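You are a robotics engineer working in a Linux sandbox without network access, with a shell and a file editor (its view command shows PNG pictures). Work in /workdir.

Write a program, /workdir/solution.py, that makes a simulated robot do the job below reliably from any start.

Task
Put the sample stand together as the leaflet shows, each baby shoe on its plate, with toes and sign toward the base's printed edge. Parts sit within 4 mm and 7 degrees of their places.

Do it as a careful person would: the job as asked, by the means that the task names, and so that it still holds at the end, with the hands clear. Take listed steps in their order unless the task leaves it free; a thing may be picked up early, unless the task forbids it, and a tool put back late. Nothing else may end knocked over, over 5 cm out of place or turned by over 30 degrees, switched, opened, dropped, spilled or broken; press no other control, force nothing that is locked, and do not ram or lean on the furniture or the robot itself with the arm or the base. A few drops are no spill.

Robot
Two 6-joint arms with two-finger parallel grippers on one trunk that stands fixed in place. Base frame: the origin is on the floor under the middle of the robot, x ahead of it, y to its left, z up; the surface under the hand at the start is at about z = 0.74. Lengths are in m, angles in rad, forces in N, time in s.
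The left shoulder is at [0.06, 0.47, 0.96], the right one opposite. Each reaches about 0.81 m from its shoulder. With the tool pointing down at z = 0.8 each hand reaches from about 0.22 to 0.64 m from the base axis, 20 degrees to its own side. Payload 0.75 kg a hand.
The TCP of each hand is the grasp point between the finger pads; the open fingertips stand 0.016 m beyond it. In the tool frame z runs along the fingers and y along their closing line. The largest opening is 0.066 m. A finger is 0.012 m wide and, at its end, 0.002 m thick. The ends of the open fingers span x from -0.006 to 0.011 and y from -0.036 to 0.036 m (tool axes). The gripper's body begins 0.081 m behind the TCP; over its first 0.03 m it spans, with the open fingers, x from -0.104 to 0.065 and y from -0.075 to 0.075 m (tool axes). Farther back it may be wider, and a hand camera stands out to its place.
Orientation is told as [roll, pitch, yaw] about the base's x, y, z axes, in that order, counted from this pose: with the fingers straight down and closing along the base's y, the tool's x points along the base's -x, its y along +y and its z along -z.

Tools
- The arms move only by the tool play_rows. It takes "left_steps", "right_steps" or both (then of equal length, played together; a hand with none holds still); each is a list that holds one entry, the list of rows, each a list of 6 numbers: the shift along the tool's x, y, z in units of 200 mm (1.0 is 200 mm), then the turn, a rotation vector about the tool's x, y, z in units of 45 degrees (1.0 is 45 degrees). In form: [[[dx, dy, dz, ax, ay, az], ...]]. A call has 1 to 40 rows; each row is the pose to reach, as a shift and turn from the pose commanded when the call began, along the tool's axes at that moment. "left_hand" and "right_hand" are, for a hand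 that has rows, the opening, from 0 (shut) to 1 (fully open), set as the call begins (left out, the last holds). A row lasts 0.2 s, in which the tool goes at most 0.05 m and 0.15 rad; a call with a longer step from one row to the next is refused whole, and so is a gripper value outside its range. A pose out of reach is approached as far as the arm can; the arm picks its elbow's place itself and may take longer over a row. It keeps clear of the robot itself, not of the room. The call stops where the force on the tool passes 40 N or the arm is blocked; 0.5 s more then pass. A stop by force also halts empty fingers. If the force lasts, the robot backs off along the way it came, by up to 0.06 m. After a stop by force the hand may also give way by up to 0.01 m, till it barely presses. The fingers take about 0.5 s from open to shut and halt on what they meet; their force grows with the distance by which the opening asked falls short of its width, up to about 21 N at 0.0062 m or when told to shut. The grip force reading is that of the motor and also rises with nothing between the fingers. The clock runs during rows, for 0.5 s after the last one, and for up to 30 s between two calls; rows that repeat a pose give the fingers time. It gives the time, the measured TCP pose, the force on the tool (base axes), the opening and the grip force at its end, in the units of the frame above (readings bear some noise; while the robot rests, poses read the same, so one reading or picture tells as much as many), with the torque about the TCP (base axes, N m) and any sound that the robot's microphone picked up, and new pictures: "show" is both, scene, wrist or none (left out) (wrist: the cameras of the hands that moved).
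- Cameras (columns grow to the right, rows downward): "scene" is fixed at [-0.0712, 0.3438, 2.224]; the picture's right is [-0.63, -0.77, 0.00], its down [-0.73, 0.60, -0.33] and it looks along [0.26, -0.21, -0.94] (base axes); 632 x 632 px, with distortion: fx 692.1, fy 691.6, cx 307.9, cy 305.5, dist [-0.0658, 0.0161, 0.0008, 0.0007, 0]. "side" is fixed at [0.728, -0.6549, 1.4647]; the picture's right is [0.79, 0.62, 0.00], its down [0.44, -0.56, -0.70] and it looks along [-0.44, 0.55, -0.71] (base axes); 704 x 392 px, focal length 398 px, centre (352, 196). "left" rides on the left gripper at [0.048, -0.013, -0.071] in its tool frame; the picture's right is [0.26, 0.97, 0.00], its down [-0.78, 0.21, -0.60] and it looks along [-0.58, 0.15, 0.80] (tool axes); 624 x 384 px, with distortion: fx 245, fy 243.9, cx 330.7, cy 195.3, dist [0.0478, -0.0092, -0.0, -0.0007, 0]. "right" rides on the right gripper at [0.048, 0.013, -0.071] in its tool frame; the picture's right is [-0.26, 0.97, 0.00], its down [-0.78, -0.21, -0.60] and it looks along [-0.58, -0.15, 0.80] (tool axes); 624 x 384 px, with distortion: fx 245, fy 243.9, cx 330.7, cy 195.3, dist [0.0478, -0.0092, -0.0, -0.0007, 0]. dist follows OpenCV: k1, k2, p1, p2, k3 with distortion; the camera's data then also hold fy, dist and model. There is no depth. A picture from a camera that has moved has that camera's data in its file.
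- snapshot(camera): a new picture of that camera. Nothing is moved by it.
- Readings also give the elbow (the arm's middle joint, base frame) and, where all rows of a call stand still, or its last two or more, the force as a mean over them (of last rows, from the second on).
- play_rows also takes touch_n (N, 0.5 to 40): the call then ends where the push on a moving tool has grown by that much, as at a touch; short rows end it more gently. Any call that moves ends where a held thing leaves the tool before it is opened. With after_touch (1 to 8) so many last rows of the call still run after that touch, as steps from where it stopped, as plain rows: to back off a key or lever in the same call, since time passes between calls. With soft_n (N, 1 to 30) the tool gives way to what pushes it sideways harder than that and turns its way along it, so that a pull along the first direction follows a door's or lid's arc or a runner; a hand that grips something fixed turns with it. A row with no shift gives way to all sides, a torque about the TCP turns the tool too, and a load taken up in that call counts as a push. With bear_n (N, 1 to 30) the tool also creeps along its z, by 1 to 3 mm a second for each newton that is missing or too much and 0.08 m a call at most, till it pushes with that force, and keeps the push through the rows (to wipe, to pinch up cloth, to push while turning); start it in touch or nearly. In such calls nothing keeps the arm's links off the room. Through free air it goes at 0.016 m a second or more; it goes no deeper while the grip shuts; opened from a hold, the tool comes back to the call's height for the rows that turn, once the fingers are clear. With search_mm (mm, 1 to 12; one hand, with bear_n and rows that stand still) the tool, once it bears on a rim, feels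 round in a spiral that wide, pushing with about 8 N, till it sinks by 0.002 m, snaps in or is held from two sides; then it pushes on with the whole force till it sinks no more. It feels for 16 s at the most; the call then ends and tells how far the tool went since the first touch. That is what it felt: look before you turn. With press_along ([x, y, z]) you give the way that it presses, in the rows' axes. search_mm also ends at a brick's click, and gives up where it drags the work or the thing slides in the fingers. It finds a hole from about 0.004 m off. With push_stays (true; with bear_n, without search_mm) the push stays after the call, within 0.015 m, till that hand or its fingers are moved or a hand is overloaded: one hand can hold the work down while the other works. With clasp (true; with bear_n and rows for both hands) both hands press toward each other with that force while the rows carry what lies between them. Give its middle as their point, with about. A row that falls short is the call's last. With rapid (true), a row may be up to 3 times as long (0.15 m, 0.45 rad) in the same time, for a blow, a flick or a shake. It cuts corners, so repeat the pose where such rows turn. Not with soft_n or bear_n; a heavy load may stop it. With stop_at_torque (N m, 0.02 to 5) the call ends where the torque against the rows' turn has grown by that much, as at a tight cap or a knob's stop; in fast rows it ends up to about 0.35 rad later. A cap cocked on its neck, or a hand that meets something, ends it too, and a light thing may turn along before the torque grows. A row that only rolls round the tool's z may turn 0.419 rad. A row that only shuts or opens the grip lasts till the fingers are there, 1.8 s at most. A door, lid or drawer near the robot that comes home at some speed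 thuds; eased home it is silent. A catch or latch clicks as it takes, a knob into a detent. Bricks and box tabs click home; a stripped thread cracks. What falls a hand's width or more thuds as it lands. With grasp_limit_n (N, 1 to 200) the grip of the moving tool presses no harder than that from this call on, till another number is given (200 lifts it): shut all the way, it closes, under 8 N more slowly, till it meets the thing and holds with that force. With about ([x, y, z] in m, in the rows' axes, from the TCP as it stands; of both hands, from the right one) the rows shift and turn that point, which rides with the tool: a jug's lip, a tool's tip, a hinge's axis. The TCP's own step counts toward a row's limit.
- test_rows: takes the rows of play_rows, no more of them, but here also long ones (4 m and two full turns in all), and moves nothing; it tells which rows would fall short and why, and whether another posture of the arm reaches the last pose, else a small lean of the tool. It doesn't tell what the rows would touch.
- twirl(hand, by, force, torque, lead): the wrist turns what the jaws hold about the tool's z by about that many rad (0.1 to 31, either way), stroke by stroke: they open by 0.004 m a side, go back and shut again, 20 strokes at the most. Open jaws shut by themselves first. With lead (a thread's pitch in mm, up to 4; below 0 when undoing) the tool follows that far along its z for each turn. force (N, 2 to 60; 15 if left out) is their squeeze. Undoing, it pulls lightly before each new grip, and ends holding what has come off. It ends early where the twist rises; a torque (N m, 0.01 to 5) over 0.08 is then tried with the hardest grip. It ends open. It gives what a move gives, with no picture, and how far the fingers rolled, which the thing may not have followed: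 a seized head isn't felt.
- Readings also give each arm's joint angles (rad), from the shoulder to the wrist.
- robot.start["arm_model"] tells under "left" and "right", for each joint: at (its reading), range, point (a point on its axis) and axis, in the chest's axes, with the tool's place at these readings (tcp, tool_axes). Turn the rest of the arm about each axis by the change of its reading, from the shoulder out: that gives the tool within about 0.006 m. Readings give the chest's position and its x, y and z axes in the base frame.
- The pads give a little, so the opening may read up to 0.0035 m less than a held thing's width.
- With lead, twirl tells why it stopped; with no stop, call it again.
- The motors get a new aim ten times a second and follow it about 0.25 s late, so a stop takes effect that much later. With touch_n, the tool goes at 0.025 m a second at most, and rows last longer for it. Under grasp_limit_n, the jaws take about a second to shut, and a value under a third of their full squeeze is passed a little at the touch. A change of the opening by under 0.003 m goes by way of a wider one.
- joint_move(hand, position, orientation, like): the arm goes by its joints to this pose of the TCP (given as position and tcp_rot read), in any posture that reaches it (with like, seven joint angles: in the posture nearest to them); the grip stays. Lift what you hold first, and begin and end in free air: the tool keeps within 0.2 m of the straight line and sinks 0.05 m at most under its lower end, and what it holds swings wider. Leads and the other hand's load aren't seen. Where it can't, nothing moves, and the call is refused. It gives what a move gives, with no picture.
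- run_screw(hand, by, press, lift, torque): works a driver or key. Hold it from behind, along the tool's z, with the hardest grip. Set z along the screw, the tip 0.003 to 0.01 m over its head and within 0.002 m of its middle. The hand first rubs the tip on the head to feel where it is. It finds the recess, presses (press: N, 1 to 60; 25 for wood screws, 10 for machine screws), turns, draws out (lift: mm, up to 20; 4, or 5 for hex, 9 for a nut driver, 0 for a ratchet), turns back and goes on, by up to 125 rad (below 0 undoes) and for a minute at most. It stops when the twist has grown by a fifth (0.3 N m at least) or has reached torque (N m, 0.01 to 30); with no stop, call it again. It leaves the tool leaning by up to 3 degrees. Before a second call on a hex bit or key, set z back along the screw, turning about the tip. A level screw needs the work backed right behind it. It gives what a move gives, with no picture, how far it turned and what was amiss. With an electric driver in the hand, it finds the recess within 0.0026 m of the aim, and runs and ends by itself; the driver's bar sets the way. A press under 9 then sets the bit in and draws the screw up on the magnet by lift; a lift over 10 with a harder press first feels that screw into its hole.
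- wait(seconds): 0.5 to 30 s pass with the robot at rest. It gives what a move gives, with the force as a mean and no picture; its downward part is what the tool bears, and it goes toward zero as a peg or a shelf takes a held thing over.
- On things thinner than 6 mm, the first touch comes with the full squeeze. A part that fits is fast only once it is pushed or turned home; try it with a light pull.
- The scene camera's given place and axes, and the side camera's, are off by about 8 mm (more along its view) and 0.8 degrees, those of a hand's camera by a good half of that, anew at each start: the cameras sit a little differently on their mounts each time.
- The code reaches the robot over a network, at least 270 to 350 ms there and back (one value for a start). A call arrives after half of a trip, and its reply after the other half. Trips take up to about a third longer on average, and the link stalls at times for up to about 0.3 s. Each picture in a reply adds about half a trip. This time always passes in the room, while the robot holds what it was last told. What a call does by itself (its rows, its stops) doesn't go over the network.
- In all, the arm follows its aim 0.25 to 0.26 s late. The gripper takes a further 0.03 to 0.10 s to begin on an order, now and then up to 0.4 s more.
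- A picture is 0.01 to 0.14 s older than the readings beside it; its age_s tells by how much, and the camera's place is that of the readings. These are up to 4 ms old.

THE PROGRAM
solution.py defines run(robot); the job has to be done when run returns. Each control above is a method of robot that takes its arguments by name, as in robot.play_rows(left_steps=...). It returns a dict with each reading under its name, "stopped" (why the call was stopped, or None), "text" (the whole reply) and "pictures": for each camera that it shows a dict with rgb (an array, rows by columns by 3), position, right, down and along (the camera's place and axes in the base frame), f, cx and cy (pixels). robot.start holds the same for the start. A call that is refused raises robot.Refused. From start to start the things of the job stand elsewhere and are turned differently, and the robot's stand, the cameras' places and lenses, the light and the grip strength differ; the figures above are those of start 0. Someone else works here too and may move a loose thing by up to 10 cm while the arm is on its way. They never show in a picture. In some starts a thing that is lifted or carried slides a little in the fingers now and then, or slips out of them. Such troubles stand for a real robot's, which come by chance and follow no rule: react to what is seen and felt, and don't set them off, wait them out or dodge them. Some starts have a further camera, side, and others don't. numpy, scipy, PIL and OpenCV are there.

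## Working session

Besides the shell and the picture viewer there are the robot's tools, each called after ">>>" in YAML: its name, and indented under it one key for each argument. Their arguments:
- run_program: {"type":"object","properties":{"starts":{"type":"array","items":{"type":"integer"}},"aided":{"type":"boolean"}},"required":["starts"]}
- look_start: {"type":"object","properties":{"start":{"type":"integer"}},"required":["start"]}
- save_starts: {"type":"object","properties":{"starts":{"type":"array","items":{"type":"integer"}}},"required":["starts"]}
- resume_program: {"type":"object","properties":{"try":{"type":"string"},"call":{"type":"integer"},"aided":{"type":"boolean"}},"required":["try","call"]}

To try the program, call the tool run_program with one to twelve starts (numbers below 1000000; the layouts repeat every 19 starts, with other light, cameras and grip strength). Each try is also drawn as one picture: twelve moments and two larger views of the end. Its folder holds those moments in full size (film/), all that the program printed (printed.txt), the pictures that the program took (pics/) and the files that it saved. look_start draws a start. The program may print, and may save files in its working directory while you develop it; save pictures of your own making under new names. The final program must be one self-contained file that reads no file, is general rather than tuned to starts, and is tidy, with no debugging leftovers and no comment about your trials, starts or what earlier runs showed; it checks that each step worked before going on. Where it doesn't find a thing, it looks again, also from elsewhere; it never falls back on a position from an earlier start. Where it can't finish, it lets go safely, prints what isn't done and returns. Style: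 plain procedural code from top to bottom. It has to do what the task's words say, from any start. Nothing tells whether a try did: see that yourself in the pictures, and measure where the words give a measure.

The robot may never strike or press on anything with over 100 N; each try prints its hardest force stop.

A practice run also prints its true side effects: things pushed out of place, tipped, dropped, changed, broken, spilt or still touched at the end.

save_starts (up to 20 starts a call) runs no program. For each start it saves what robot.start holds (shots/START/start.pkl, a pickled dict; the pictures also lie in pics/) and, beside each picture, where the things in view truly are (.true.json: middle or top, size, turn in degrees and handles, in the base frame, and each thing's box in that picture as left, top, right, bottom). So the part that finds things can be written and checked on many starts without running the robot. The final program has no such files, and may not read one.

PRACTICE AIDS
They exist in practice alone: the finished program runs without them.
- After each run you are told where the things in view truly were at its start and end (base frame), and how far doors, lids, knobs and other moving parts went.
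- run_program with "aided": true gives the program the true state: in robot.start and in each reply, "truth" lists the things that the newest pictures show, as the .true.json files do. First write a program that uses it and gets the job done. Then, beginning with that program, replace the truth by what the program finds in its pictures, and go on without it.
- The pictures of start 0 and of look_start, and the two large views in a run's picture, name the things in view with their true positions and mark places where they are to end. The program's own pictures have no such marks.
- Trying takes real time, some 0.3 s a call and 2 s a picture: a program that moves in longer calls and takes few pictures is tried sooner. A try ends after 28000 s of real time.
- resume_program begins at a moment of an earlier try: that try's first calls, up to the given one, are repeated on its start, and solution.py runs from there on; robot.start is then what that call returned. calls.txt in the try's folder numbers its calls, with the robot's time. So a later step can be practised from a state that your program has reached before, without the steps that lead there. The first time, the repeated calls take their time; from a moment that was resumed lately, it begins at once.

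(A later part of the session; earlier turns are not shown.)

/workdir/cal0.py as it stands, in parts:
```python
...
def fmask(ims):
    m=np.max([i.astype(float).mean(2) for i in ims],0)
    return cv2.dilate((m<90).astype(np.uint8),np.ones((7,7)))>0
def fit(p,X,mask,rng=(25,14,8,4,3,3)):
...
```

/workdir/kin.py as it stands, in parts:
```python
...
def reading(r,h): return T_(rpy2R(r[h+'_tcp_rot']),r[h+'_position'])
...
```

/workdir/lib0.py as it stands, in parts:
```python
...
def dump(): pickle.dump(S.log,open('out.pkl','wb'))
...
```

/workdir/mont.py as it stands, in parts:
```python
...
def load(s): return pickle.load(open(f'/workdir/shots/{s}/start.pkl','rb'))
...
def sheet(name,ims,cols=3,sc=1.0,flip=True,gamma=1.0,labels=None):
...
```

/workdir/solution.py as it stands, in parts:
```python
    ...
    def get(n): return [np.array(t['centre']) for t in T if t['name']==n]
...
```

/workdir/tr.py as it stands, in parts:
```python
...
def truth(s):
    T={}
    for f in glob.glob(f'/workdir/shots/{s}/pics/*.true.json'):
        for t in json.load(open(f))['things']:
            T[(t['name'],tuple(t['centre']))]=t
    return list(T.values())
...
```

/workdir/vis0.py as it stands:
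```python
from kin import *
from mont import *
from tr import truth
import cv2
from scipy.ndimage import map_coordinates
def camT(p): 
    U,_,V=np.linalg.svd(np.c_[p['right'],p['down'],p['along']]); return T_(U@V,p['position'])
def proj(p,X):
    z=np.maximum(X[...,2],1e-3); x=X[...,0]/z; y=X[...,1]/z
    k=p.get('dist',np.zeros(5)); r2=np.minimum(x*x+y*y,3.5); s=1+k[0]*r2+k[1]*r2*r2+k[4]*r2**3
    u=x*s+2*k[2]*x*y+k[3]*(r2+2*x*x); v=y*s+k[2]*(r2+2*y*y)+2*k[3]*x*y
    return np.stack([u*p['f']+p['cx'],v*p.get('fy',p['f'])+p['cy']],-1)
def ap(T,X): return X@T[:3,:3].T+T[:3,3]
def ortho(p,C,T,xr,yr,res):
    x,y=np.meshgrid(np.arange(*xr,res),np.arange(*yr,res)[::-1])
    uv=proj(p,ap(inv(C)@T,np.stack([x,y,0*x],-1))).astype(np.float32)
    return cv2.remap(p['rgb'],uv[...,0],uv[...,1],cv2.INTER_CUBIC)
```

```bash
cd /workdir; cat > cal2.py <<'E'
from cal0 import *
CAMR={}
def camnom(h):
    s=1 if h=='left' else -1
    al=np.array([-0.5765,0.1528*s,0.8026]); al/=np.linalg.norm(al); ri=np.array([0.256*s,0.9667,0.]); ri-=al*(ri@al); ri/=np.linalg.norm(ri)
    return T_(np.c_[ri,np.cross(al,ri),al],[.048,-.0128*s,-.071])
def calib(o,h,B):
    L=[r for r in o if r['hand']==h and r['tag']=='cal']
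    m=fmask([r['pictures'][h]['rgb'] for r in L]+[r['pictures'][h]['rgb'] for r in o if r['hand']==h and r['tag']=='finger'][:1])
    def cam(x,r): return fk(h,ik(h,reading(r,h))+x[:6])@camnom(h)@T_(ex(x[6:9]),x[9:12])
    x=np.zeros(15); Bx=lambda x:B@T_(Rz(x[12]),[x[13],x[14],0])
    for it in range(3):
        F=[]
        for r in L:
            p=r['pictures'][h]; best=None
            for D0 in [np.eye(4)]+[T_(ex(np.random.randn(3)*.04)) for k in range(6 if it==0 else 0)]:
                X,f=fit(p,inv(cam(x,r)@D0)@Bx(x),m,*([(5,4,3,3)] if it else [])); sc=(np.abs(f['e'])<.7).sum()
                if best is None or sc>best[0]: best=sc,X,f
            F.append(best[2])
        def res(x):
            o=[((proj(r['pictures'][h],ap(inv(cam(x,r))@Bx(x),f['P']))-f['tg'])*f['n']).sum(1) for r,f in zip(L,F)]
            return np.r_[np.concatenate(o),x[:6]/[.02,.005,.005,.02,.02,.04],x[6:9]/.002,x[9:12]/.005,x[12:]/[.003,.0003,.0003]]
        x=least_squares(res,x,x_scale=.01,loss='soft_l1',f_scale=.5).x
    print(h,'rms',np.median(np.abs(res(x))),x[:9]*57.3,x[9:]*1e3)
    for r in o:
        if r['hand']==h: r['C']=cam(x,r); r['tool']=fk(h,ik(h,reading(r,h))+x[:6]); r['mount']=inv(r['tool'])@r['C']; r['B']=Bx(x); r['x']=x
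if __name__=='__main__':
  for s in (14,16,0,24):
    o=pickle.load(open(f'runs/007_start{s}/out.pkl','rb'))
    b=[t for t in truth(s%19) if t['name']=='stand base'][0]; B=T_(Rz(np.radians(b['yaw'])),[*b['centre'][:2],.764])
    for h in('left','right'): calib(o,h,B)
    pickle.dump(o,open(f'd{s}.pkl','wb'))
  print({(t['name'],tuple(t['size']),t['tilt'],tuple(t['foot_top_z'])) for r in o for t in r.get('truth',[]) if 'size' in t})
  for f in ['003_start0']:
    o=pickle.load(open(f'runs/{f}/out.pkl','rb')); print([t for r in o for t in r.get('truth',[]) if t['name']=='leaflet'][:1])
E
python3 cal2.py; python3 - <<'E'
from cal0 import *
o=pickle.load(open('d14.pkl','rb'))
sheet('a',[r['pictures'][r['hand']]['rgb'] for r in o if r['tag']=='finger'][:9],3,gamma=.55,flip=False)
E
```

```text
left rms 0.27613159362399103 [-0.29  0.34 -0.48  1.44  1.54 -0.33 -0.36  0.55  0.06] [-2.24  0.88  0.62 -2.67 -2.31  1.09]
right rms 0.21170535911172983 [ 0.13  0.32 -0.29  0.04 -0.2   0.22 -0.38 -0.04 -0.03] [ -7.92   1.11 -11.91  -4.73   0.06   0.61]
left rms 0.2936323938562389 [-0.67  0.15 -0.21  2.16  0.43  1.72 -0.28  1.12  0.07] [ 2.79  4.57  3.32 -1.37 -1.92 -0.1 ]
right rms 0.22396149811976612 [-0.2  -0.24  0.25  0.42 -0.06 -1.93 -0.53  0.35  0.05] [ 0.94  0.77  4.67 -3.09  0.04 -0.04]
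left rms 0.25003806173968096 [-1.14  0.4  -0.31  2.64 -1.22  0.65 -0.52  0.25  0.07] [ -1.84  -2.2   10.44 -12.91   0.05   1.61]
right rms 0.21247555015895048 [-1.42 -0.02 -0.08  2.57  2.34 -1.14 -0.12 -0.08 -0.05] [ -0.54  -0.67  -7.32 -13.67   1.04  -0.11]
left rms 0.19363972197112192 [ 0.8  -0.33  0.12 -1.71  0.76  1.    0.45  0.01  0.01] [-2.63  5.52  3.43 17.1   0.14  0.04]
right rms 0.21543785159668108 [-0.05 -0.37  0.31  0.81 -0.84  2.53 -0.37 -0.19 -0.05] [-7.45 -0.62  4.66  9.53 -1.44  0.1 ]
{('sign block', (0.08, 0.05, 0.018), 0, (0.74, 0.758)), ('light blue baby shoe', (0.058, 0.145, 0.067), 0, (0.74, 0.807)), ('medium post', (0.016, 0.016, 0.085), 0, (0.745, 0.83)), ('stand base', (0.3, 0.21, 0.024), 0, (0.74, 0.764)), ('post rack', (0.21, 0.06, 0.02), 0, (0.74, 0.76)), ('purple sign', (0.15, 0.005, 0.07), 0, (0.746, 0.816)), ('long post', (0.016, 0.016, 0.115), 0, (0.745, 0.86)), ('leaflet', (0.42, 0.193, 0.265), 0, (0.74, 1.005)), ('shoe plate', (0.062, 0.14, 0.025), 0, (0.74, 0.765)), ('sign post', (0.04, 0.016, 0.182), 0, (0.74, 0.922)), ('yellow baby shoe', (0.058, 0.145, 0.067), 0, (0.74, 0.807)), ('short post', (0.016, 0.016, 0.055), 0, (0.74, 0.795)), ('pink baby shoe', (0.058, 0.145, 0.067), 0, (0.74, 0.807))}
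[{'name': 'leaflet', 'centre': [0.747, -0.2, 0.873], 'size': [0.42, 0.193, 0.265], 'yaw': -89.0, 'tilt': 0, 'foot_top_z': [0.74, 1.005]}]
```

View /workdir/v/a.png

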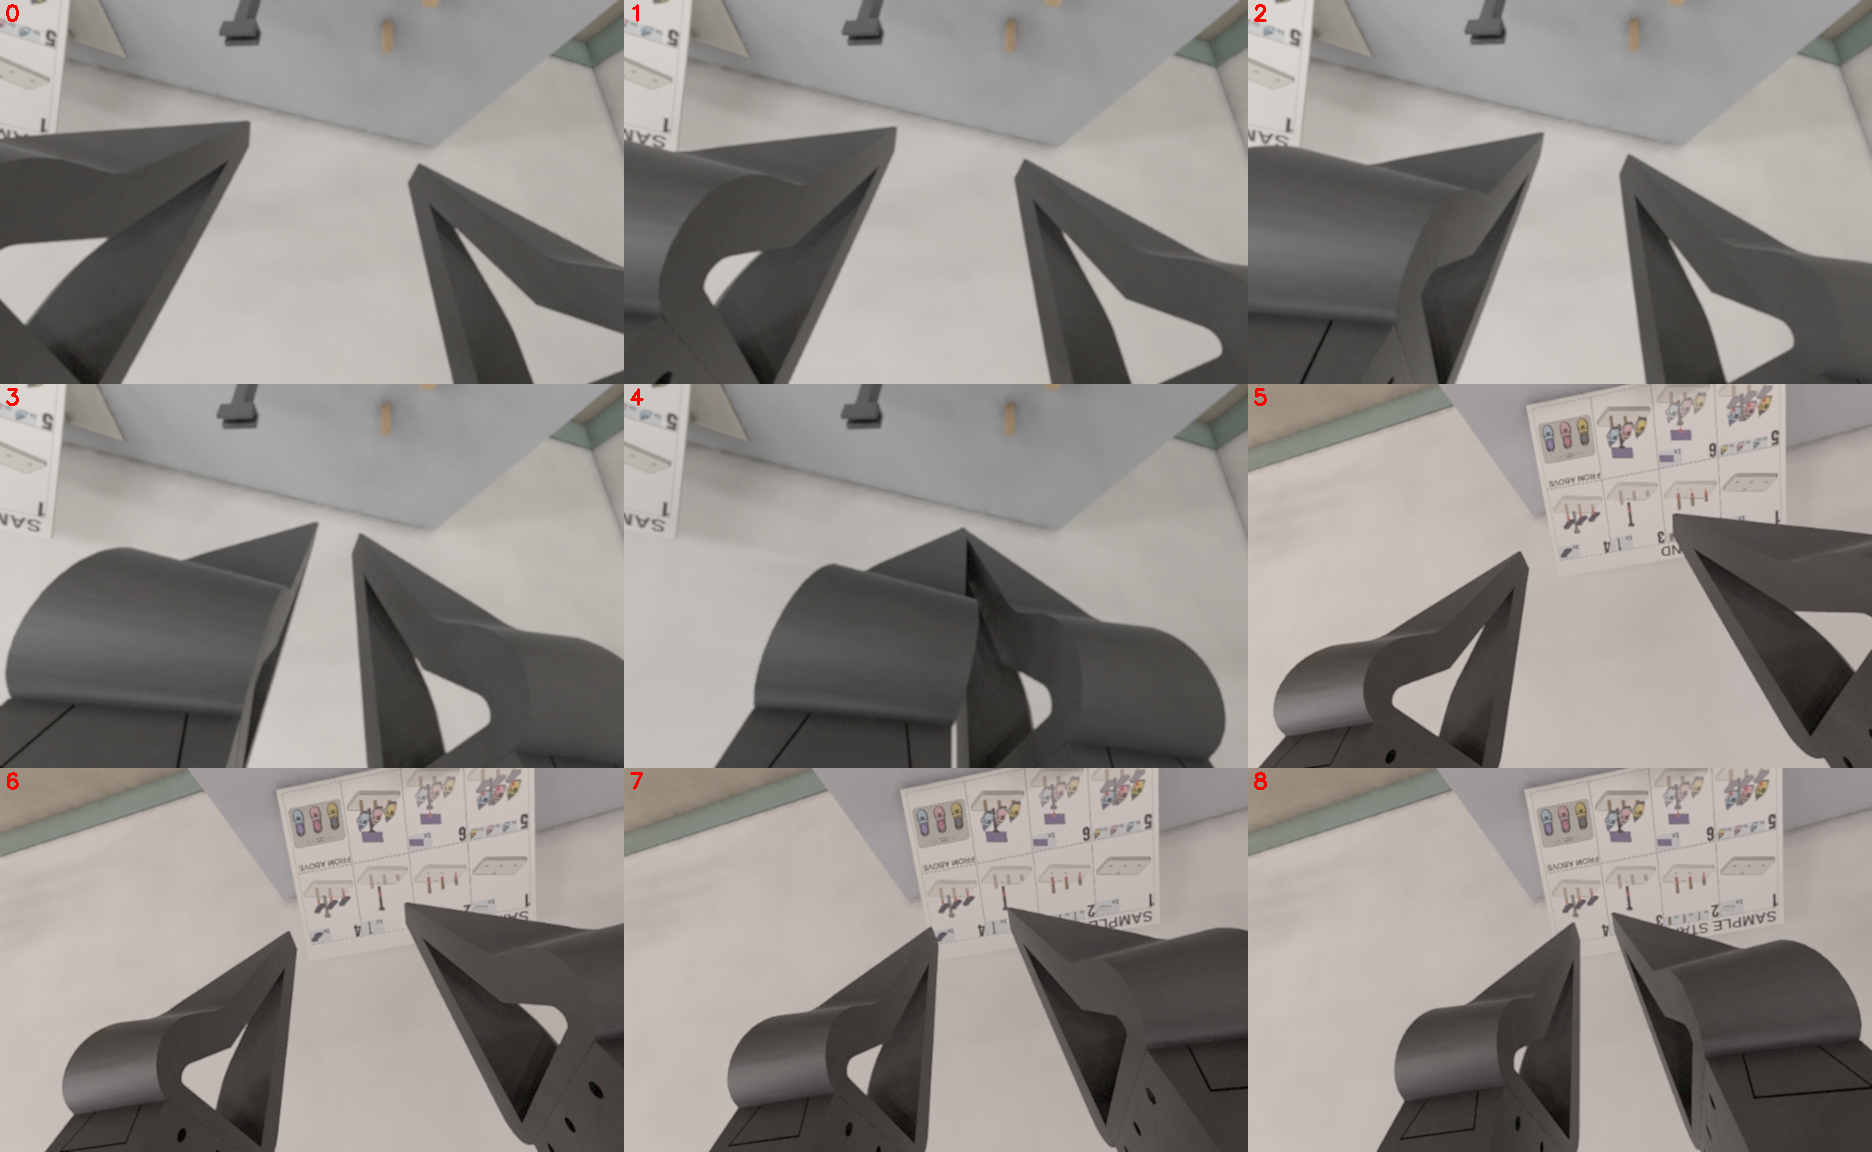

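```bash
cd /workdir; ls; cat kin.py; cat lib0.py; cat mont.py tr.py vis0.py
```

```text
cal.pkl
cal0.py
cal1.py
cal2.py
d0.pkl
d14.pkl
d16.pkl
d24.pkl
kin.py
lib0.py
mont.py
pics
runs
shots
solution.py
start0
tr.py
v
vis0.py
import numpy as np
from scipy.spatial.transform import Rotation as Rot
R0=np.diag([-1.,1.,-1.])
def Rx(a): c,s=np.cos(a),np.sin(a); return np.array([[1,0,0],[0,c,-s],[0,s,c]])
def Ry(a): c,s=np.cos(a),np.sin(a); return np.array([[c,0,s],[0,1,0],[-s,0,c]])
def Rz(a): c,s=np.cos(a),np.sin(a); return np.array([[c,-s,0],[s,c,0],[0,0,1]])
def T_(R=np.eye(3),p=(0,0,0)):
    T=np.eye(4); T[:3,:3]=R; T[:3,3]=p; return T
def rpy2R(r): return Rz(r[2])@Ry(r[1])@Rx(r[0])@R0
def R2rpy(R): return Rot.from_matrix(R@R0.T).as_euler('xyz')
def rv(R): return Rot.from_matrix(R[:3,:3]).as_rotvec()
def ex(w): return Rot.from_rotvec(w).as_matrix()
def inv(T): return T_(T[:3,:3].T,-T[:3,:3].T@T[:3,3])
SH={'left':np.array([.06,.47,.96]),'right':np.array([.06,-.47,.96])}
SG={'left':np.array([-1,1,1,-1,1,-1]),'right':np.ones(6)}
UP=np.array([.05955,0,.3]); FA=.3; WR=.1998
def canon(h,q7): return np.delete(np.array(q7),2)*SG[h]
def fk(h,a,full=False):
    R1=Rz(a[0]); R2=R1@Ry(a[1]); e=SH[h]+R2@UP
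    R3=R2@Ry(a[2]); w=e+R3[:,2]*FA
    R4=R3@Rz(a[3]); R5=R4@Ry(a[4]); R6=R5@Rz(a[5])
    T=T_(R6,w+R6[:,2]*WR)
    return (T,e,w,[R1,R2,R3,R4,R5,R6]) if full else T
def reading(r,h): return T_(rpy2R(r[h+'_tcp_rot']),r[h+'_position'])
LO=np.array([-3.054,-1.815,0.035,-3.054,-1.833,-3.054]); HI=np.array([3.054,1.222,3.107,3.054,2.199,3.054])
LU=np.linalg.norm(UP); AU=np.arctan2(UP[0],UP[2])
def ik(h,T):
    w=T[:3,3]-T[:3,2]*WR-SH[h]; r=np.hypot(w[0],w[1]); d=np.hypot(r,w[2])
    c=(d*d-LU*LU-FA*FA)/(2*LU*FA)
    if abs(c)>1: return None
    b=np.arccos(c)
    a1=np.arctan2(w[1],w[0]); a2=np.arctan2(r,w[2])-np.arctan2(FA*np.sin(b),LU+FA*c)-AU; a3=b+AU
    M=(Rz(a1)@Ry(a2+a3)).T@T[:3,:3]
    return np.array([a1,a2,a3,np.arctan2(M[1,2],M[0,2]),np.arccos(np.clip(M[2,2],-1,1)),np.arctan2(M[2,1],-M[2,0])])
exec(open('/workdir/kin.py').read())
import cv2,pickle,time
np.set_printoptions(precision=4,suppress=True,linewidth=170)
class S: pass
def init(robot):
    S.robot=robot; S.last=robot.start; S.cmd={}; S.log=[]
    for h in('left','right'): S.cmd[h]=reading(robot.start,h)
def interp(A,B,t): return T_(A[:3,:3]@ex(rv(A[:3,:3].T@B[:3,:3])*t),A[:3,3]+(B[:3,3]-A[:3,3])*t)
def okq(a): return a is not None and (a>LO+.05).all() and (a<HI-.05).all() and a[4]>0.3 and a[2]>0.3 and abs(a[3])<2
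def path(A,B,step=0.04,astep=0.12):
    n=int(max(1,np.ceil(np.linalg.norm(B[:3,3]-A[:3,3])/step),np.ceil(np.linalg.norm(rv(A[:3,:3].T@B[:3,:3]))/astep)))
    return [interp(A,B,k/n) for k in range(1,n+1)]
def can(h,B): return all(okq(ik(h,T)) for T in path(S.cmd[h],B))
def move(h,B,step=0.04,astep=0.12,hold=0,grip=None,tag='',**kw):
    A=S.cmd[h]; P=path(A,B,step,astep)+[B]*hold
    assert all(okq(ik(h,T)) for T in P),[ik(h,T) for T in P]
    rows=[[*((inv(A)@T)[:3,3]/.2),*(rv(inv(A)@T)/(np.pi/4))] for T in P]
    kw[h+'_steps']=[[[float(x) for x in r] for r in rows]]
    if grip is not None: kw[h+'_hand']=grip
    r=S.robot.play_rows(**kw); S.cmd[h]=B if not r['stopped'] else reading(r,h); S.last=r
    if r['stopped'] or 'out of reach' in r['text']: print(r['text'])
    r['cmd']=B; r['hand']=h; r['tag']=tag; S.log.append(r)
    return r
CAMP={'left':np.array([0.048,-0.013,-0.071]),'right':np.array([0.048,0.013,-0.071])}
def nrm(v): v=np.array(v,float); return v/np.linalg.norm(v)
def look_pose(h,target,rpy,dist,off=(-0.3,0.0)):
    R=rpy2R(rpy); d=nrm([off[0],off[1],1])
    return T_(R,np.array(target)-R@(CAMP[h]+d*dist))
def dump(): pickle.dump(S.log,open('out.pkl','wb'))
HANDPTS=np.array([[0,.033,.005,.014],[0,-.033,.005,.014],[0,.045,-.03,.025],[0,-.045,-.03,.025],[0,.055,-.07,.03],[0,-.055,-.07,.03],[0,0,-.11,.045],[0,.05,-.105,.03],[0,-.05,-.105,.03],[-.085,0,-.11,.04],[.052,0,-.08,.03],[0,0,-.16,.04],[0,0,-.2,.04]])
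def obstacles(T):
    O=[]
    for t in T:
        if 'size' in t: O.append((inv(T_(Rz(np.radians(t['yaw'])),t['centre'])),np.array(t['size'])/2))
        if t['name']=='purple sign': c=t['centre']
    O.append((inv(T_(p=[.5,0,.64])),np.array([1,2,.1])))
    O.append((inv(T_(p=[0,0,.75])),np.array([.21,.62,.1])))
    O.append((inv(T_(p=[c[0]+.32,-.2,.87])),np.array([.22,.4,.15])))
    return O
def clear(O,B):
    P=HANDPTS[:,:3]@B[:3,:3].T+B[:3,3]
    return min((np.linalg.norm(np.maximum(np.abs(P@X[:3,:3].T+X[:3,3])-e,0),axis=1)-HANDPTS[:,3]).min() for X,e in O)
def safe(h,O,B,m=0.015): return okq(ik(h,B)) and clear(O,B)>m and all(okq(ik(h,T)) and clear(O,T)>m for T in path(S.cmd[h],B,.03)) and len(path(S.cmd[h],B))<35
def sync(h,p):
    S.robot.joint_move(hand=h,position=p,orientation=[0,0,0]); S.cmd[h]=T_(rpy2R([0,0,0]),p)
import pickle, cv2, numpy as np, sys
def load(s): return pickle.load(open(f'/workdir/shots/{s}/start.pkl','rb'))
def save(n,im): cv2.imwrite('/workdir/v/'+n+'.png', np.ascontiguousarray(im[...,::-1]))
if __name__=='__main__':
    d=load(0)
    for c,p in d['pictures'].items():
        save('s0_'+c, cv2.resize(p['rgb'],None,fx=2.5,fy=2.5,interpolation=cv2.INTER_CUBIC))
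    for k in range(0,19,6):
        ims=[load(s)['pictures']['scene']['rgb'] for s in range(k,min(k+6,19))]
        while len(ims)<6: ims.append(ims[0]*0)
        save(f'sc{k}', np.vstack([np.hstack(ims[:3]),np.hstack(ims[3:])]))
def sheet(name,ims,cols=3,sc=1.0,flip=True,gamma=1.0,labels=None):
    o=[]
    for i,im in enumerate(ims):
        im=im[::-1,::-1] if flip else im
        im=cv2.resize(im,None,fx=sc,fy=sc,interpolation=cv2.INTER_CUBIC)
        if gamma!=1: im=(255*(im/255.)**gamma).astype(np.uint8)
        im=np.ascontiguousarray(im)
        cv2.putText(im,str(i if labels is None else labels[i]),(5,20),0,0.7,(255,0,0),2)
        o.append(im)
    H=max(i.shape[0] for i in o); W=max(i.shape[1] for i in o)
    o=[np.pad(i,((0,H-i.shape[0]),(0,W-i.shape[1]),(0,0))) for i in o]
    while len(o)%cols: o.append(o[0]*0)
    save(name,np.vstack([np.hstack(o[k:k+cols]) for k in range(0,len(o),cols)]))
import json,glob,numpy as np
def truth(s):
    T={}
    for f in glob.glob(f'/workdir/shots/{s}/pics/*.true.json'):
        for t in json.load(open(f))['things']:
            T[(t['name'],tuple(t['centre']))]=t
    return list(T.values())
if __name__=='__main__':
    import collections
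    D=collections.defaultdict(list)
    for s in range(19):
        for t in truth(s):
            if t['name']!='shoe strap': D[t['name']].append((s,t))
    for n,L in D.items():
        print(n, set(tuple(t['size']) for s,t in L), set(tuple(t['foot_top_z']) for s,t in L))
        print('   ', ' '.join('%d:(%.2f,%.2f,%d)'%(s,t['centre'][0],t['centre'][1],t['yaw']) for s,t in L))
from kin import *
from mont import *
from tr import truth
import cv2
from scipy.ndimage import map_coordinates
def camT(p): 
    U,_,V=np.linalg.svd(np.c_[p['right'],p['down'],p['along']]); return T_(U@V,p['position'])
def proj(p,X):
    z=np.maximum(X[...,2],1e-3); x=X[...,0]/z; y=X[...,1]/z
    k=p.get('dist',np.zeros(5)); r2=np.minimum(x*x+y*y,3.5); s=1+k[0]*r2+k[1]*r2*r2+k[4]*r2**3
    u=x*s+2*k[2]*x*y+k[3]*(r2+2*x*x); v=y*s+k[2]*(r2+2*y*y)+2*k[3]*x*y
    return np.stack([u*p['f']+p['cx'],v*p.get('fy',p['f'])+p['cy']],-1)
def ap(T,X): return X@T[:3,:3].T+T[:3,3]
def ortho(p,C,T,xr,yr,res):
    x,y=np.meshgrid(np.arange(*xr,res),np.arange(*yr,res)[::-1])
    uv=proj(p,ap(inv(C)@T,np.stack([x,y,0*x],-1))).astype(np.float32)
    return cv2.remap(p['rgb'],uv[...,0],uv[...,1],cv2.INTER_CUBIC)
```

```bash
cd /workdir; cat cal0.py cal2.py; cat solution.py; ls runs; ls shots/0 shots/0/pics; cat shots/0/pics/*scene*.true.json | head -120
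```

```text
from vis0 import *
from scipy.optimize import least_squares
np.set_printoptions(precision=2,suppress=True,linewidth=170)
def segs(poly,step,skip=0.0):
    P=[];N=[]
    for a,b in zip(poly,np.roll(poly,-1,0)):
        L=np.linalg.norm(b-a); n=max(1,int((L-2*skip)/step)); d=(b-a)/L
        for t in skip+(np.arange(n)+.5)/n*(L-2*skip): P.append([*(a+d*t),0]); N.append([d[1],-d[0],0])
    return np.array(P),np.array(N)
def basemodel(hs=0.0175,yb=0.081,yf=-.025,xs=.1):
    P,N=segs(np.array([[-.15,-.105],[.15,-.105],[.15,.105],[-.15,.105]]),.006,.022); K=[np.full(len(P),-1)];P=[P];N=[N]
    for i,c in enumerate([(-xs,yf),(0,yf),(xs,yf),(0,yb)]):
        p,n=segs(np.array([[-1,-1],[-1,1],[1,1],[1,-1]])*hs/2+c,.0025,.003); P.append(p);N.append(n);K.append(np.full(len(p),i))
    return np.vstack(P),np.vstack(N),np.concatenate(K)
def fmask(ims):
    m=np.max([i.astype(float).mean(2) for i in ims],0)
    return cv2.dilate((m<90).astype(np.uint8),np.ones((7,7)))>0
def fit(p,X,mask,rng=(25,14,8,4,3,3)):
    g=cv2.GaussianBlur(p['rgb'].astype(np.float32).mean(2),(0,0),0.7)
    P,N,K=basemodel()
    X0=X
    for R in rng:
        Q=ap(X,P); uv=proj(p,Q); D=np.cross([0,0,1],N)
        t=proj(p,ap(X,P+D*1e-4))-uv; t/=np.linalg.norm(t,axis=1)[:,None]+1e-12; n=np.c_[t[:,1],-t[:,0]]
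        n*=np.sign(((proj(p,ap(X,P+N*1e-4))-uv)*n).sum(1))[:,None]
        ok=(Q[:,2]>.03)&(uv>3).all(1)&(uv<[620,380]).all(1)&((K>=0)|(((N@X[:3,:3].T)*Q).sum(1)>0))
        s=np.arange(-R-1,R+1.01,.25); S=uv[:,None]+n[:,None]*s[None,:,None]
        v=map_coordinates(g,[S[...,1],S[...,0]],order=1,mode='nearest'); mm=map_coordinates(mask.astype(np.uint8),[S[...,1],S[...,0]],order=0,mode='nearest')
        d=(v[:,:-8]-v[:,8:])*(1-mm[:,4:-4]); s=s[4:-4]
        i=np.clip((d*np.exp(-.5*(s/R)**2)).argmax(1),3,len(s)-4); ar=np.arange(len(i))
        w=np.maximum(d[ar[:,None],i[:,None]+np.arange(-3,4)]-.6*d[ar,i][:,None],0)+1e-9
        off=(w*s[i[:,None]+np.arange(-3,4)]).sum(1)/w.sum(1)
        ok&=(d[ar,i]>12)&(mm[ar,i+4+3]==0)&(mm[ar,i+1]==0)
        tg=uv+n*off[:,None]
        def res(x):
            Y=T_(ex(x[:3]),x[3:])@X
            return ((proj(p,ap(Y,P[ok]))-tg[ok])*n[ok]).sum(1)
        r=least_squares(lambda x:np.r_[res(x),x[:3]*R*3,x[3:]*R*30],np.zeros(6),loss='cauchy',f_scale=R/6)
        X=T_(ex(r.x[:3]),r.x[3:])@X
    e=res(r.x*0)
    J=r.jac
    return X,dict(P=P[ok],N=N[ok],K=K[ok],tg=tg[ok],n=n[ok],e=e,J=J)
def draw(p,uv,im=None,col=(255,0,0),sc=1):
    im=cv2.resize(p['rgb'],None,fx=sc,fy=sc,interpolation=cv2.INTER_CUBIC) if im is None else im
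    for u in uv:
        if np.all(np.abs(u)<3000): cv2.circle(im,tuple(int(x) for x in np.round(((u+.5)*sc-.5)*16)),12,col,-1,cv2.LINE_AA,4)
    return im
if __name__=='__main__':
  ALL={}
  for s in (16,5,35):
    o=[r for r in pickle.load(open(f'runs/005_start{s}/out.pkl','rb')) if r['tag']=='cal']
    b=[t for t in truth(s%19) if t['name']=='stand base'][0]; B=T_(Rz(np.radians(b['yaw'])),[*b['centre'][:2],.764])
    ims=[]
    for h in ('left','right'):
        L=[r for r in o if r['hand']==h]; m=fmask([r['pictures'][h]['rgb'] for r in L]); D=np.eye(4)
        for r in L:
            p=r['pictures'][h]; C=camT(p); best=None
            for D0 in [D]+[T_(ex(np.random.randn(3)*.04)) for k in range(5)]:
                X,f=fit(p,inv(C@D0)@B,m); sc=(np.abs(f['e'])<.7)@np.where(f['K']>=0,1,1)
                if best is None or sc>best[0]: best=sc,X,f
            sc,X,f=best
            Ct=B@inv(X); M=reading(r,h); Mt=Ct@inv(C)@M; D=inv(C)@Ct
            print(s,h[0],sc,len(f['e']),'q',canon(h,r[h+'_joint angles']),'dp',(Mt-M)[:3,3]*1000,'rot w',np.degrees(rv(Mt@inv(M))),'rot t',np.degrees(rv(inv(M)@Mt)),'dp t',(inv(M)@Mt)[:3,3]*1000)
            ims.append(draw(p,proj(p,ap(X,f['P']))))
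            ALL.setdefault((s,h),[]).append(dict(f=f,X=X,M=M,C=C,B=B,p={k:v for k,v in p.items() if k!='rgb'},cmd=r['cmd'],sc=sc))
    sheet(f'cal{s}',ims[:9]+ims[-3:],3)
  pickle.dump(ALL,open('cal.pkl','wb'))
from cal0 import *
CAMR={}
def camnom(h):
    s=1 if h=='left' else -1
    al=np.array([-0.5765,0.1528*s,0.8026]); al/=np.linalg.norm(al); ri=np.array([0.256*s,0.9667,0.]); ri-=al*(ri@al); ri/=np.linalg.norm(ri)
    return T_(np.c_[ri,np.cross(al,ri),al],[.048,-.0128*s,-.071])
def calib(o,h,B):
    L=[r for r in o if r['hand']==h and r['tag']=='cal']
    m=fmask([r['pictures'][h]['rgb'] for r in L]+[r['pictures'][h]['rgb'] for r in o if r['hand']==h and r['tag']=='finger'][:1])
    def cam(x,r): return fk(h,ik(h,reading(r,h))+x[:6])@camnom(h)@T_(ex(x[6:9]),x[9:12])
    x=np.zeros(15); Bx=lambda x:B@T_(Rz(x[12]),[x[13],x[14],0])
    for it in range(3):
        F=[]
        for r in L:
            p=r['pictures'][h]; best=None
            for D0 in [np.eye(4)]+[T_(ex(np.random.randn(3)*.04)) for k in range(6 if it==0 else 0)]:
                X,f=fit(p,inv(cam(x,r)@D0)@Bx(x),m,*([(5,4,3,3)] if it else [])); sc=(np.abs(f['e'])<.7).sum()
                if best is None or sc>best[0]: best=sc,X,f
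            F.append(best[2])
        def res(x):
            o=[((proj(r['pictures'][h],ap(inv(cam(x,r))@Bx(x),f['P']))-f['tg'])*f['n']).sum(1) for r,f in zip(L,F)]
            return np.r_[np.concatenate(o),x[:6]/[.02,.005,.005,.02,.02,.04],x[6:9]/.002,x[9:12]/.005,x[12:]/[.003,.0003,.0003]]
        x=least_squares(res,x,x_scale=.01,loss='soft_l1',f_scale=.5).x
    print(h,'rms',np.median(np.abs(res(x))),x[:9]*57.3,x[9:]*1e3)
    for r in o:
        if r['hand']==h: r['C']=cam(x,r); r['tool']=fk(h,ik(h,reading(r,h))+x[:6]); r['mount']=inv(r['tool'])@r['C']; r['B']=Bx(x); r['x']=x
if __name__=='__main__':
  for s in (14,16,0,24):
    o=pickle.load(open(f'runs/007_start{s}/out.pkl','rb'))
    b=[t for t in truth(s%19) if t['name']=='stand base'][0]; B=T_(Rz(np.radians(b['yaw'])),[*b['centre'][:2],.764])
    for h in('left','right'): calib(o,h,B)
    pickle.dump(o,open(f'd{s}.pkl','wb'))
  print({(t['name'],tuple(t['size']),t['tilt'],tuple(t['foot_top_z'])) for r in o for t in r.get('truth',[]) if 'size' in t})
  for f in ['003_start0']:
    o=pickle.load(open(f'runs/{f}/out.pkl','rb')); print([t for r in o for t in r.get('truth',[]) if t['name']=='leaflet'][:1])
exec(open('/workdir/lib0.py').read())
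def run(robot):
  try:
    init(robot); rng=np.random.default_rng(int(robot.start['left_position'][0]*1e4))
    T=robot.start['truth']; O=obstacles(T)
    def get(n): return [np.array(t['centre']) for t in T if t['name']==n]
    c=get('stand base')[0]
    sync('right',[.35,-.45,1.08]); sync('left',[.35,.4,1.08])
    def views(h,c,n,d0,d1,tag,sp=.02,tilt=.7):
        for k in range(4000):
            B=look_pose(h,c+[*rng.uniform(-sp,sp,2),0],[rng.uniform(-tilt,tilt),rng.uniform(-tilt-.1,.4),rng.uniform(-2.5,2.5)],rng.uniform(d0,d1),off=(-0.35,0))
            if not safe(h,O,B): continue
            r=move(h,B,show='wrist',tag=tag,hold=2); n-=1
            if n==0: break
    def up(h):
        for k in range(2000):
            B=S.cmd[h].copy(); B=interp(B,T_(rpy2R([0,0,0]),[.35,.3 if h=='left' else -.3,1.08]),rng.uniform(.3,1)); B[2,3]=rng.uniform(1.0,1.1)
            if safe(h,O,B): move(h,B); return
    for h in ('left','right'):
        views(h,c,12,.18,.36,'cal',.05); up(h)
        B=T_(rpy2R([0,-0.6,0]),[0.45,0.35 if h=='left' else -.35,1.15]); move(h,B)
        for g in (1,.75,.5,.25,0):
            r=move(h,B,grip=g,hold=4,show='wrist',tag='finger')
        r=move(h,T_(rpy2R([0,0,0]),[0.35,0.4 if h=='left' else -.4,1.08]),grip=1)
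        if h=='left':
            views(h,sorted(get('shoe plate'),key=lambda c:-c[1])[1],8,.13,.22,'plate'); up(h)
            views(h,get('sign post')[0]+[0,0,.07],6,.12,.2,'signpost'); up(h)
            views(h,get('long post')[0],4,.15,.22,'rack'); up(h)
        else:
            views(h,get('yellow baby shoe')[0],14,.14,.22,'shoe'); up(h)
            views(h,get('purple sign')[0],4,.16,.25,'sign'); up(h)
        r=move(h,T_(rpy2R([0,0,0]),[0.35,0.45 if h=='left' else -.45,1.08]),grip=1,show='both',tag='scene')
  finally:
    dump()
002_start16
003_start0
004_start14
005_start16
005_start35
005_start5
006_start16
006_start24
006_start35
006_start5
007_start0
007_start14
007_start16
007_start24
shots/0:
pics
start.pkl

shots/0/pics:
000_left.json
000_left.png
000_left.true.json
000_right.json
000_right.png
000_right.true.json
000_scene.json
000_scene.png
000_scene.true.json
000_side.json
000_side.png
000_side.true.json
{"time_s": 0.0, "things": [{"name": "stand base", "centre": [0.457, 0.142, 0.752], "size": [0.3, 0.21, 0.024], "yaw": -100.0, "tilt": 0, "foot_top_z": [0.74, 0.764], "box": [152, 231, 306, 364]}, {"name": "short post", "centre": [0.396, 0.504, 0.767], "size": [0.016, 0.016, 0.055], "yaw": -14.0, "tilt": 0, "foot_top_z": [0.74, 0.795], "box": [103, 407, 118, 422]}, {"name": "shoe plate", "centre": [0.298, 0.606, 0.752], "size": [0.062, 0.14, 0.025], "yaw": -144.0, "tilt": 0, "foot_top_z": [0.74, 0.765], "box": [77, 448, 119, 517]}, {"name": "yellow baby shoe", "centre": [0.348, -0.195, 0.773], "size": [0.058, 0.145, 0.067], "yaw": -107.0, "tilt": 0, "foot_top_z": [0.74, 0.807], "box": [353, 217, 390, 269]}, {"name": "medium post", "centre": [0.495, 0.392, 0.787], "size": [0.016, 0.016, 0.085], "yaw": -87.0, "tilt": 0, "foot_top_z": [0.745, 0.83], "box":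 [116, 335, 134, 354]}, {"name": "shoe plate", "centre": [0.288, 0.455, 0.752], "size": [0.062, 0.14, 0.025], "yaw": 99.0, "tilt": 0, "foot_top_z": [0.74, 0.765], "box": [133, 413, 188, 467]}, {"name": "pink baby shoe", "centre": [0.338, -0.377, 0.773], "size": [0.058, 0.145, 0.067], "yaw": 91.0, "tilt": 0, "foot_top_z": [0.74, 0.807], "box": [411, 171, 458, 227]}, {"name": "long post", "centre": [0.489, 0.492, 0.802], "size": [0.016, 0.016, 0.115], "yaw": -87.0, "tilt": 0, "foot_top_z": [0.745, 0.86], "box": [73, 363, 99, 384]}, {"name": "shoe plate", "centre": [0.319, 0.364, 0.752], "size": [0.062, 0.14, 0.025], "yaw": -88.0, "tilt": 0, "foot_top_z": [0.74, 0.765], "box": [160, 376, 201, 424]}, {"name": "light blue baby shoe", "centre": [0.301, -0.084, 0.773], "size": [0.058, 0.145, 0.067], "yaw": -78.0, "tilt": 0, "foot_top_z": [0.74, 0.807], "box": [326, 266, 377, 308]}, {"name": "sign post", "centre": [0.467, 0.349, 0.831], "size": [0.04, 0.016, 0.182], "yaw": -179.0, "tilt": 0, "foot_top_z": [0.74, 0.922], "box": [126, 315, 158, 354]}, {"name": "purple sign", "centre": [0.491, -0.133, 0.781], "size": [0.15, 0.005, 0.07], "yaw": -107.0, "tilt": 0, "foot_top_z": [0.746, 0.816], "box": [292, 192, 344, 224]}, {"name": "shoe strap", "centre": [0.355, -0.197, 0.79], "handles": [[0.345, -0.221, 0.775]], "moves": "turns", "axis": [-0.96, 0.29, 0.0], "pivot": [0.359, -0.173, 0.772], "now": -0.0, "shut_open": [0.0, 110.0], "box": [361, 228, 385, 245]}, {"name": "shoe strap", "centre": [0.309, -0.083, 0.79], "handles": [[0.311, -0.109, 0.775]], "moves": "turns", "axis": [-0.98, -0.21, 0.0], "pivot": [0.3, -0.06, 0.772], "now": -0.0, "shut_open": [0.0, 110.0], "box": [339, 269, 359, 292]}, {"name": "shoe strap", "centre": [0.331, -0.377, 0.79], "handles": [[0.333, -0.351, 0.775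]], "moves": "turns", "axis": [1.0, 0.02, 0.0], "pivot": [0.335, -0.402, 0.772], "now": -0.0, "shut_open": [0.0, 110.0], "box": [425, 189, 447, 209]}, {"name": "sign block", "centre": [0.491, -0.133, 0.749], "size": [0.08, 0.05, 0.018], "yaw": -107.0, "tilt": 0, "foot_top_z": [0.74, 0.758], "box": [298, 211, 333, 227]}]}
```

View /workdir/start0/pics/000_scene.png

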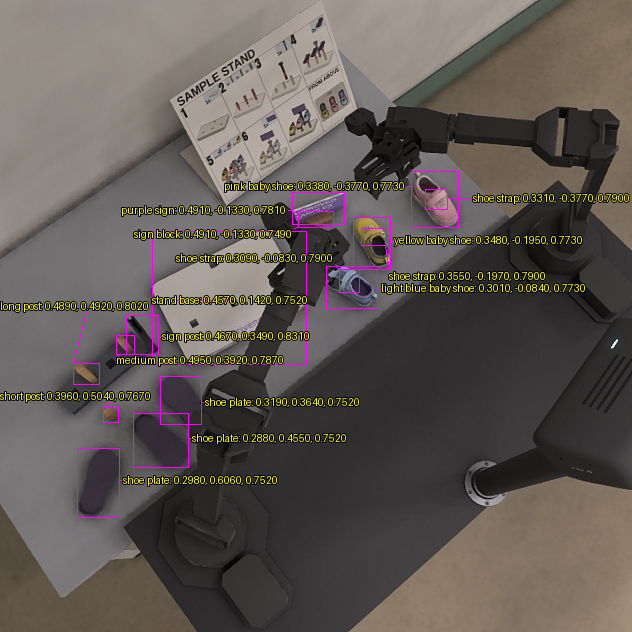

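```bash
cd /workdir; cat > m1.py <<'E'
from cal0 import *
for s in (14,16,0,24):
    o=pickle.load(open(f'd{s}.pkl','rb'))
    for t in ('plate','signpost','shoe','sign','rack'):
        L=[r for r in o if r['tag']==t]
        print(s,t,len(L))
o=pickle.load(open('d16.pkl','rb'))
sheet('a',[r['pictures'][r['hand']]['rgb'] for r in o if r['tag']=='plate'][:6],2,1.3,gamma=.6)
sheet('b',[r['pictures'][r['hand']]['rgb'] for r in o if r['tag']=='shoe'][:6],2,1.3,gamma=1)
E
python m1.py
```

```text
14 plate 8
14 signpost 6
14 shoe 14
14 sign 4
14 rack 4
16 plate 8
16 signpost 6
16 shoe 14
16 sign 4
16 rack 4
0 plate 8
0 signpost 6
0 shoe 14
0 sign 4
0 rack 4
24 plate 8
24 signpost 6
24 shoe 14
24 sign 4
24 rack 4
```

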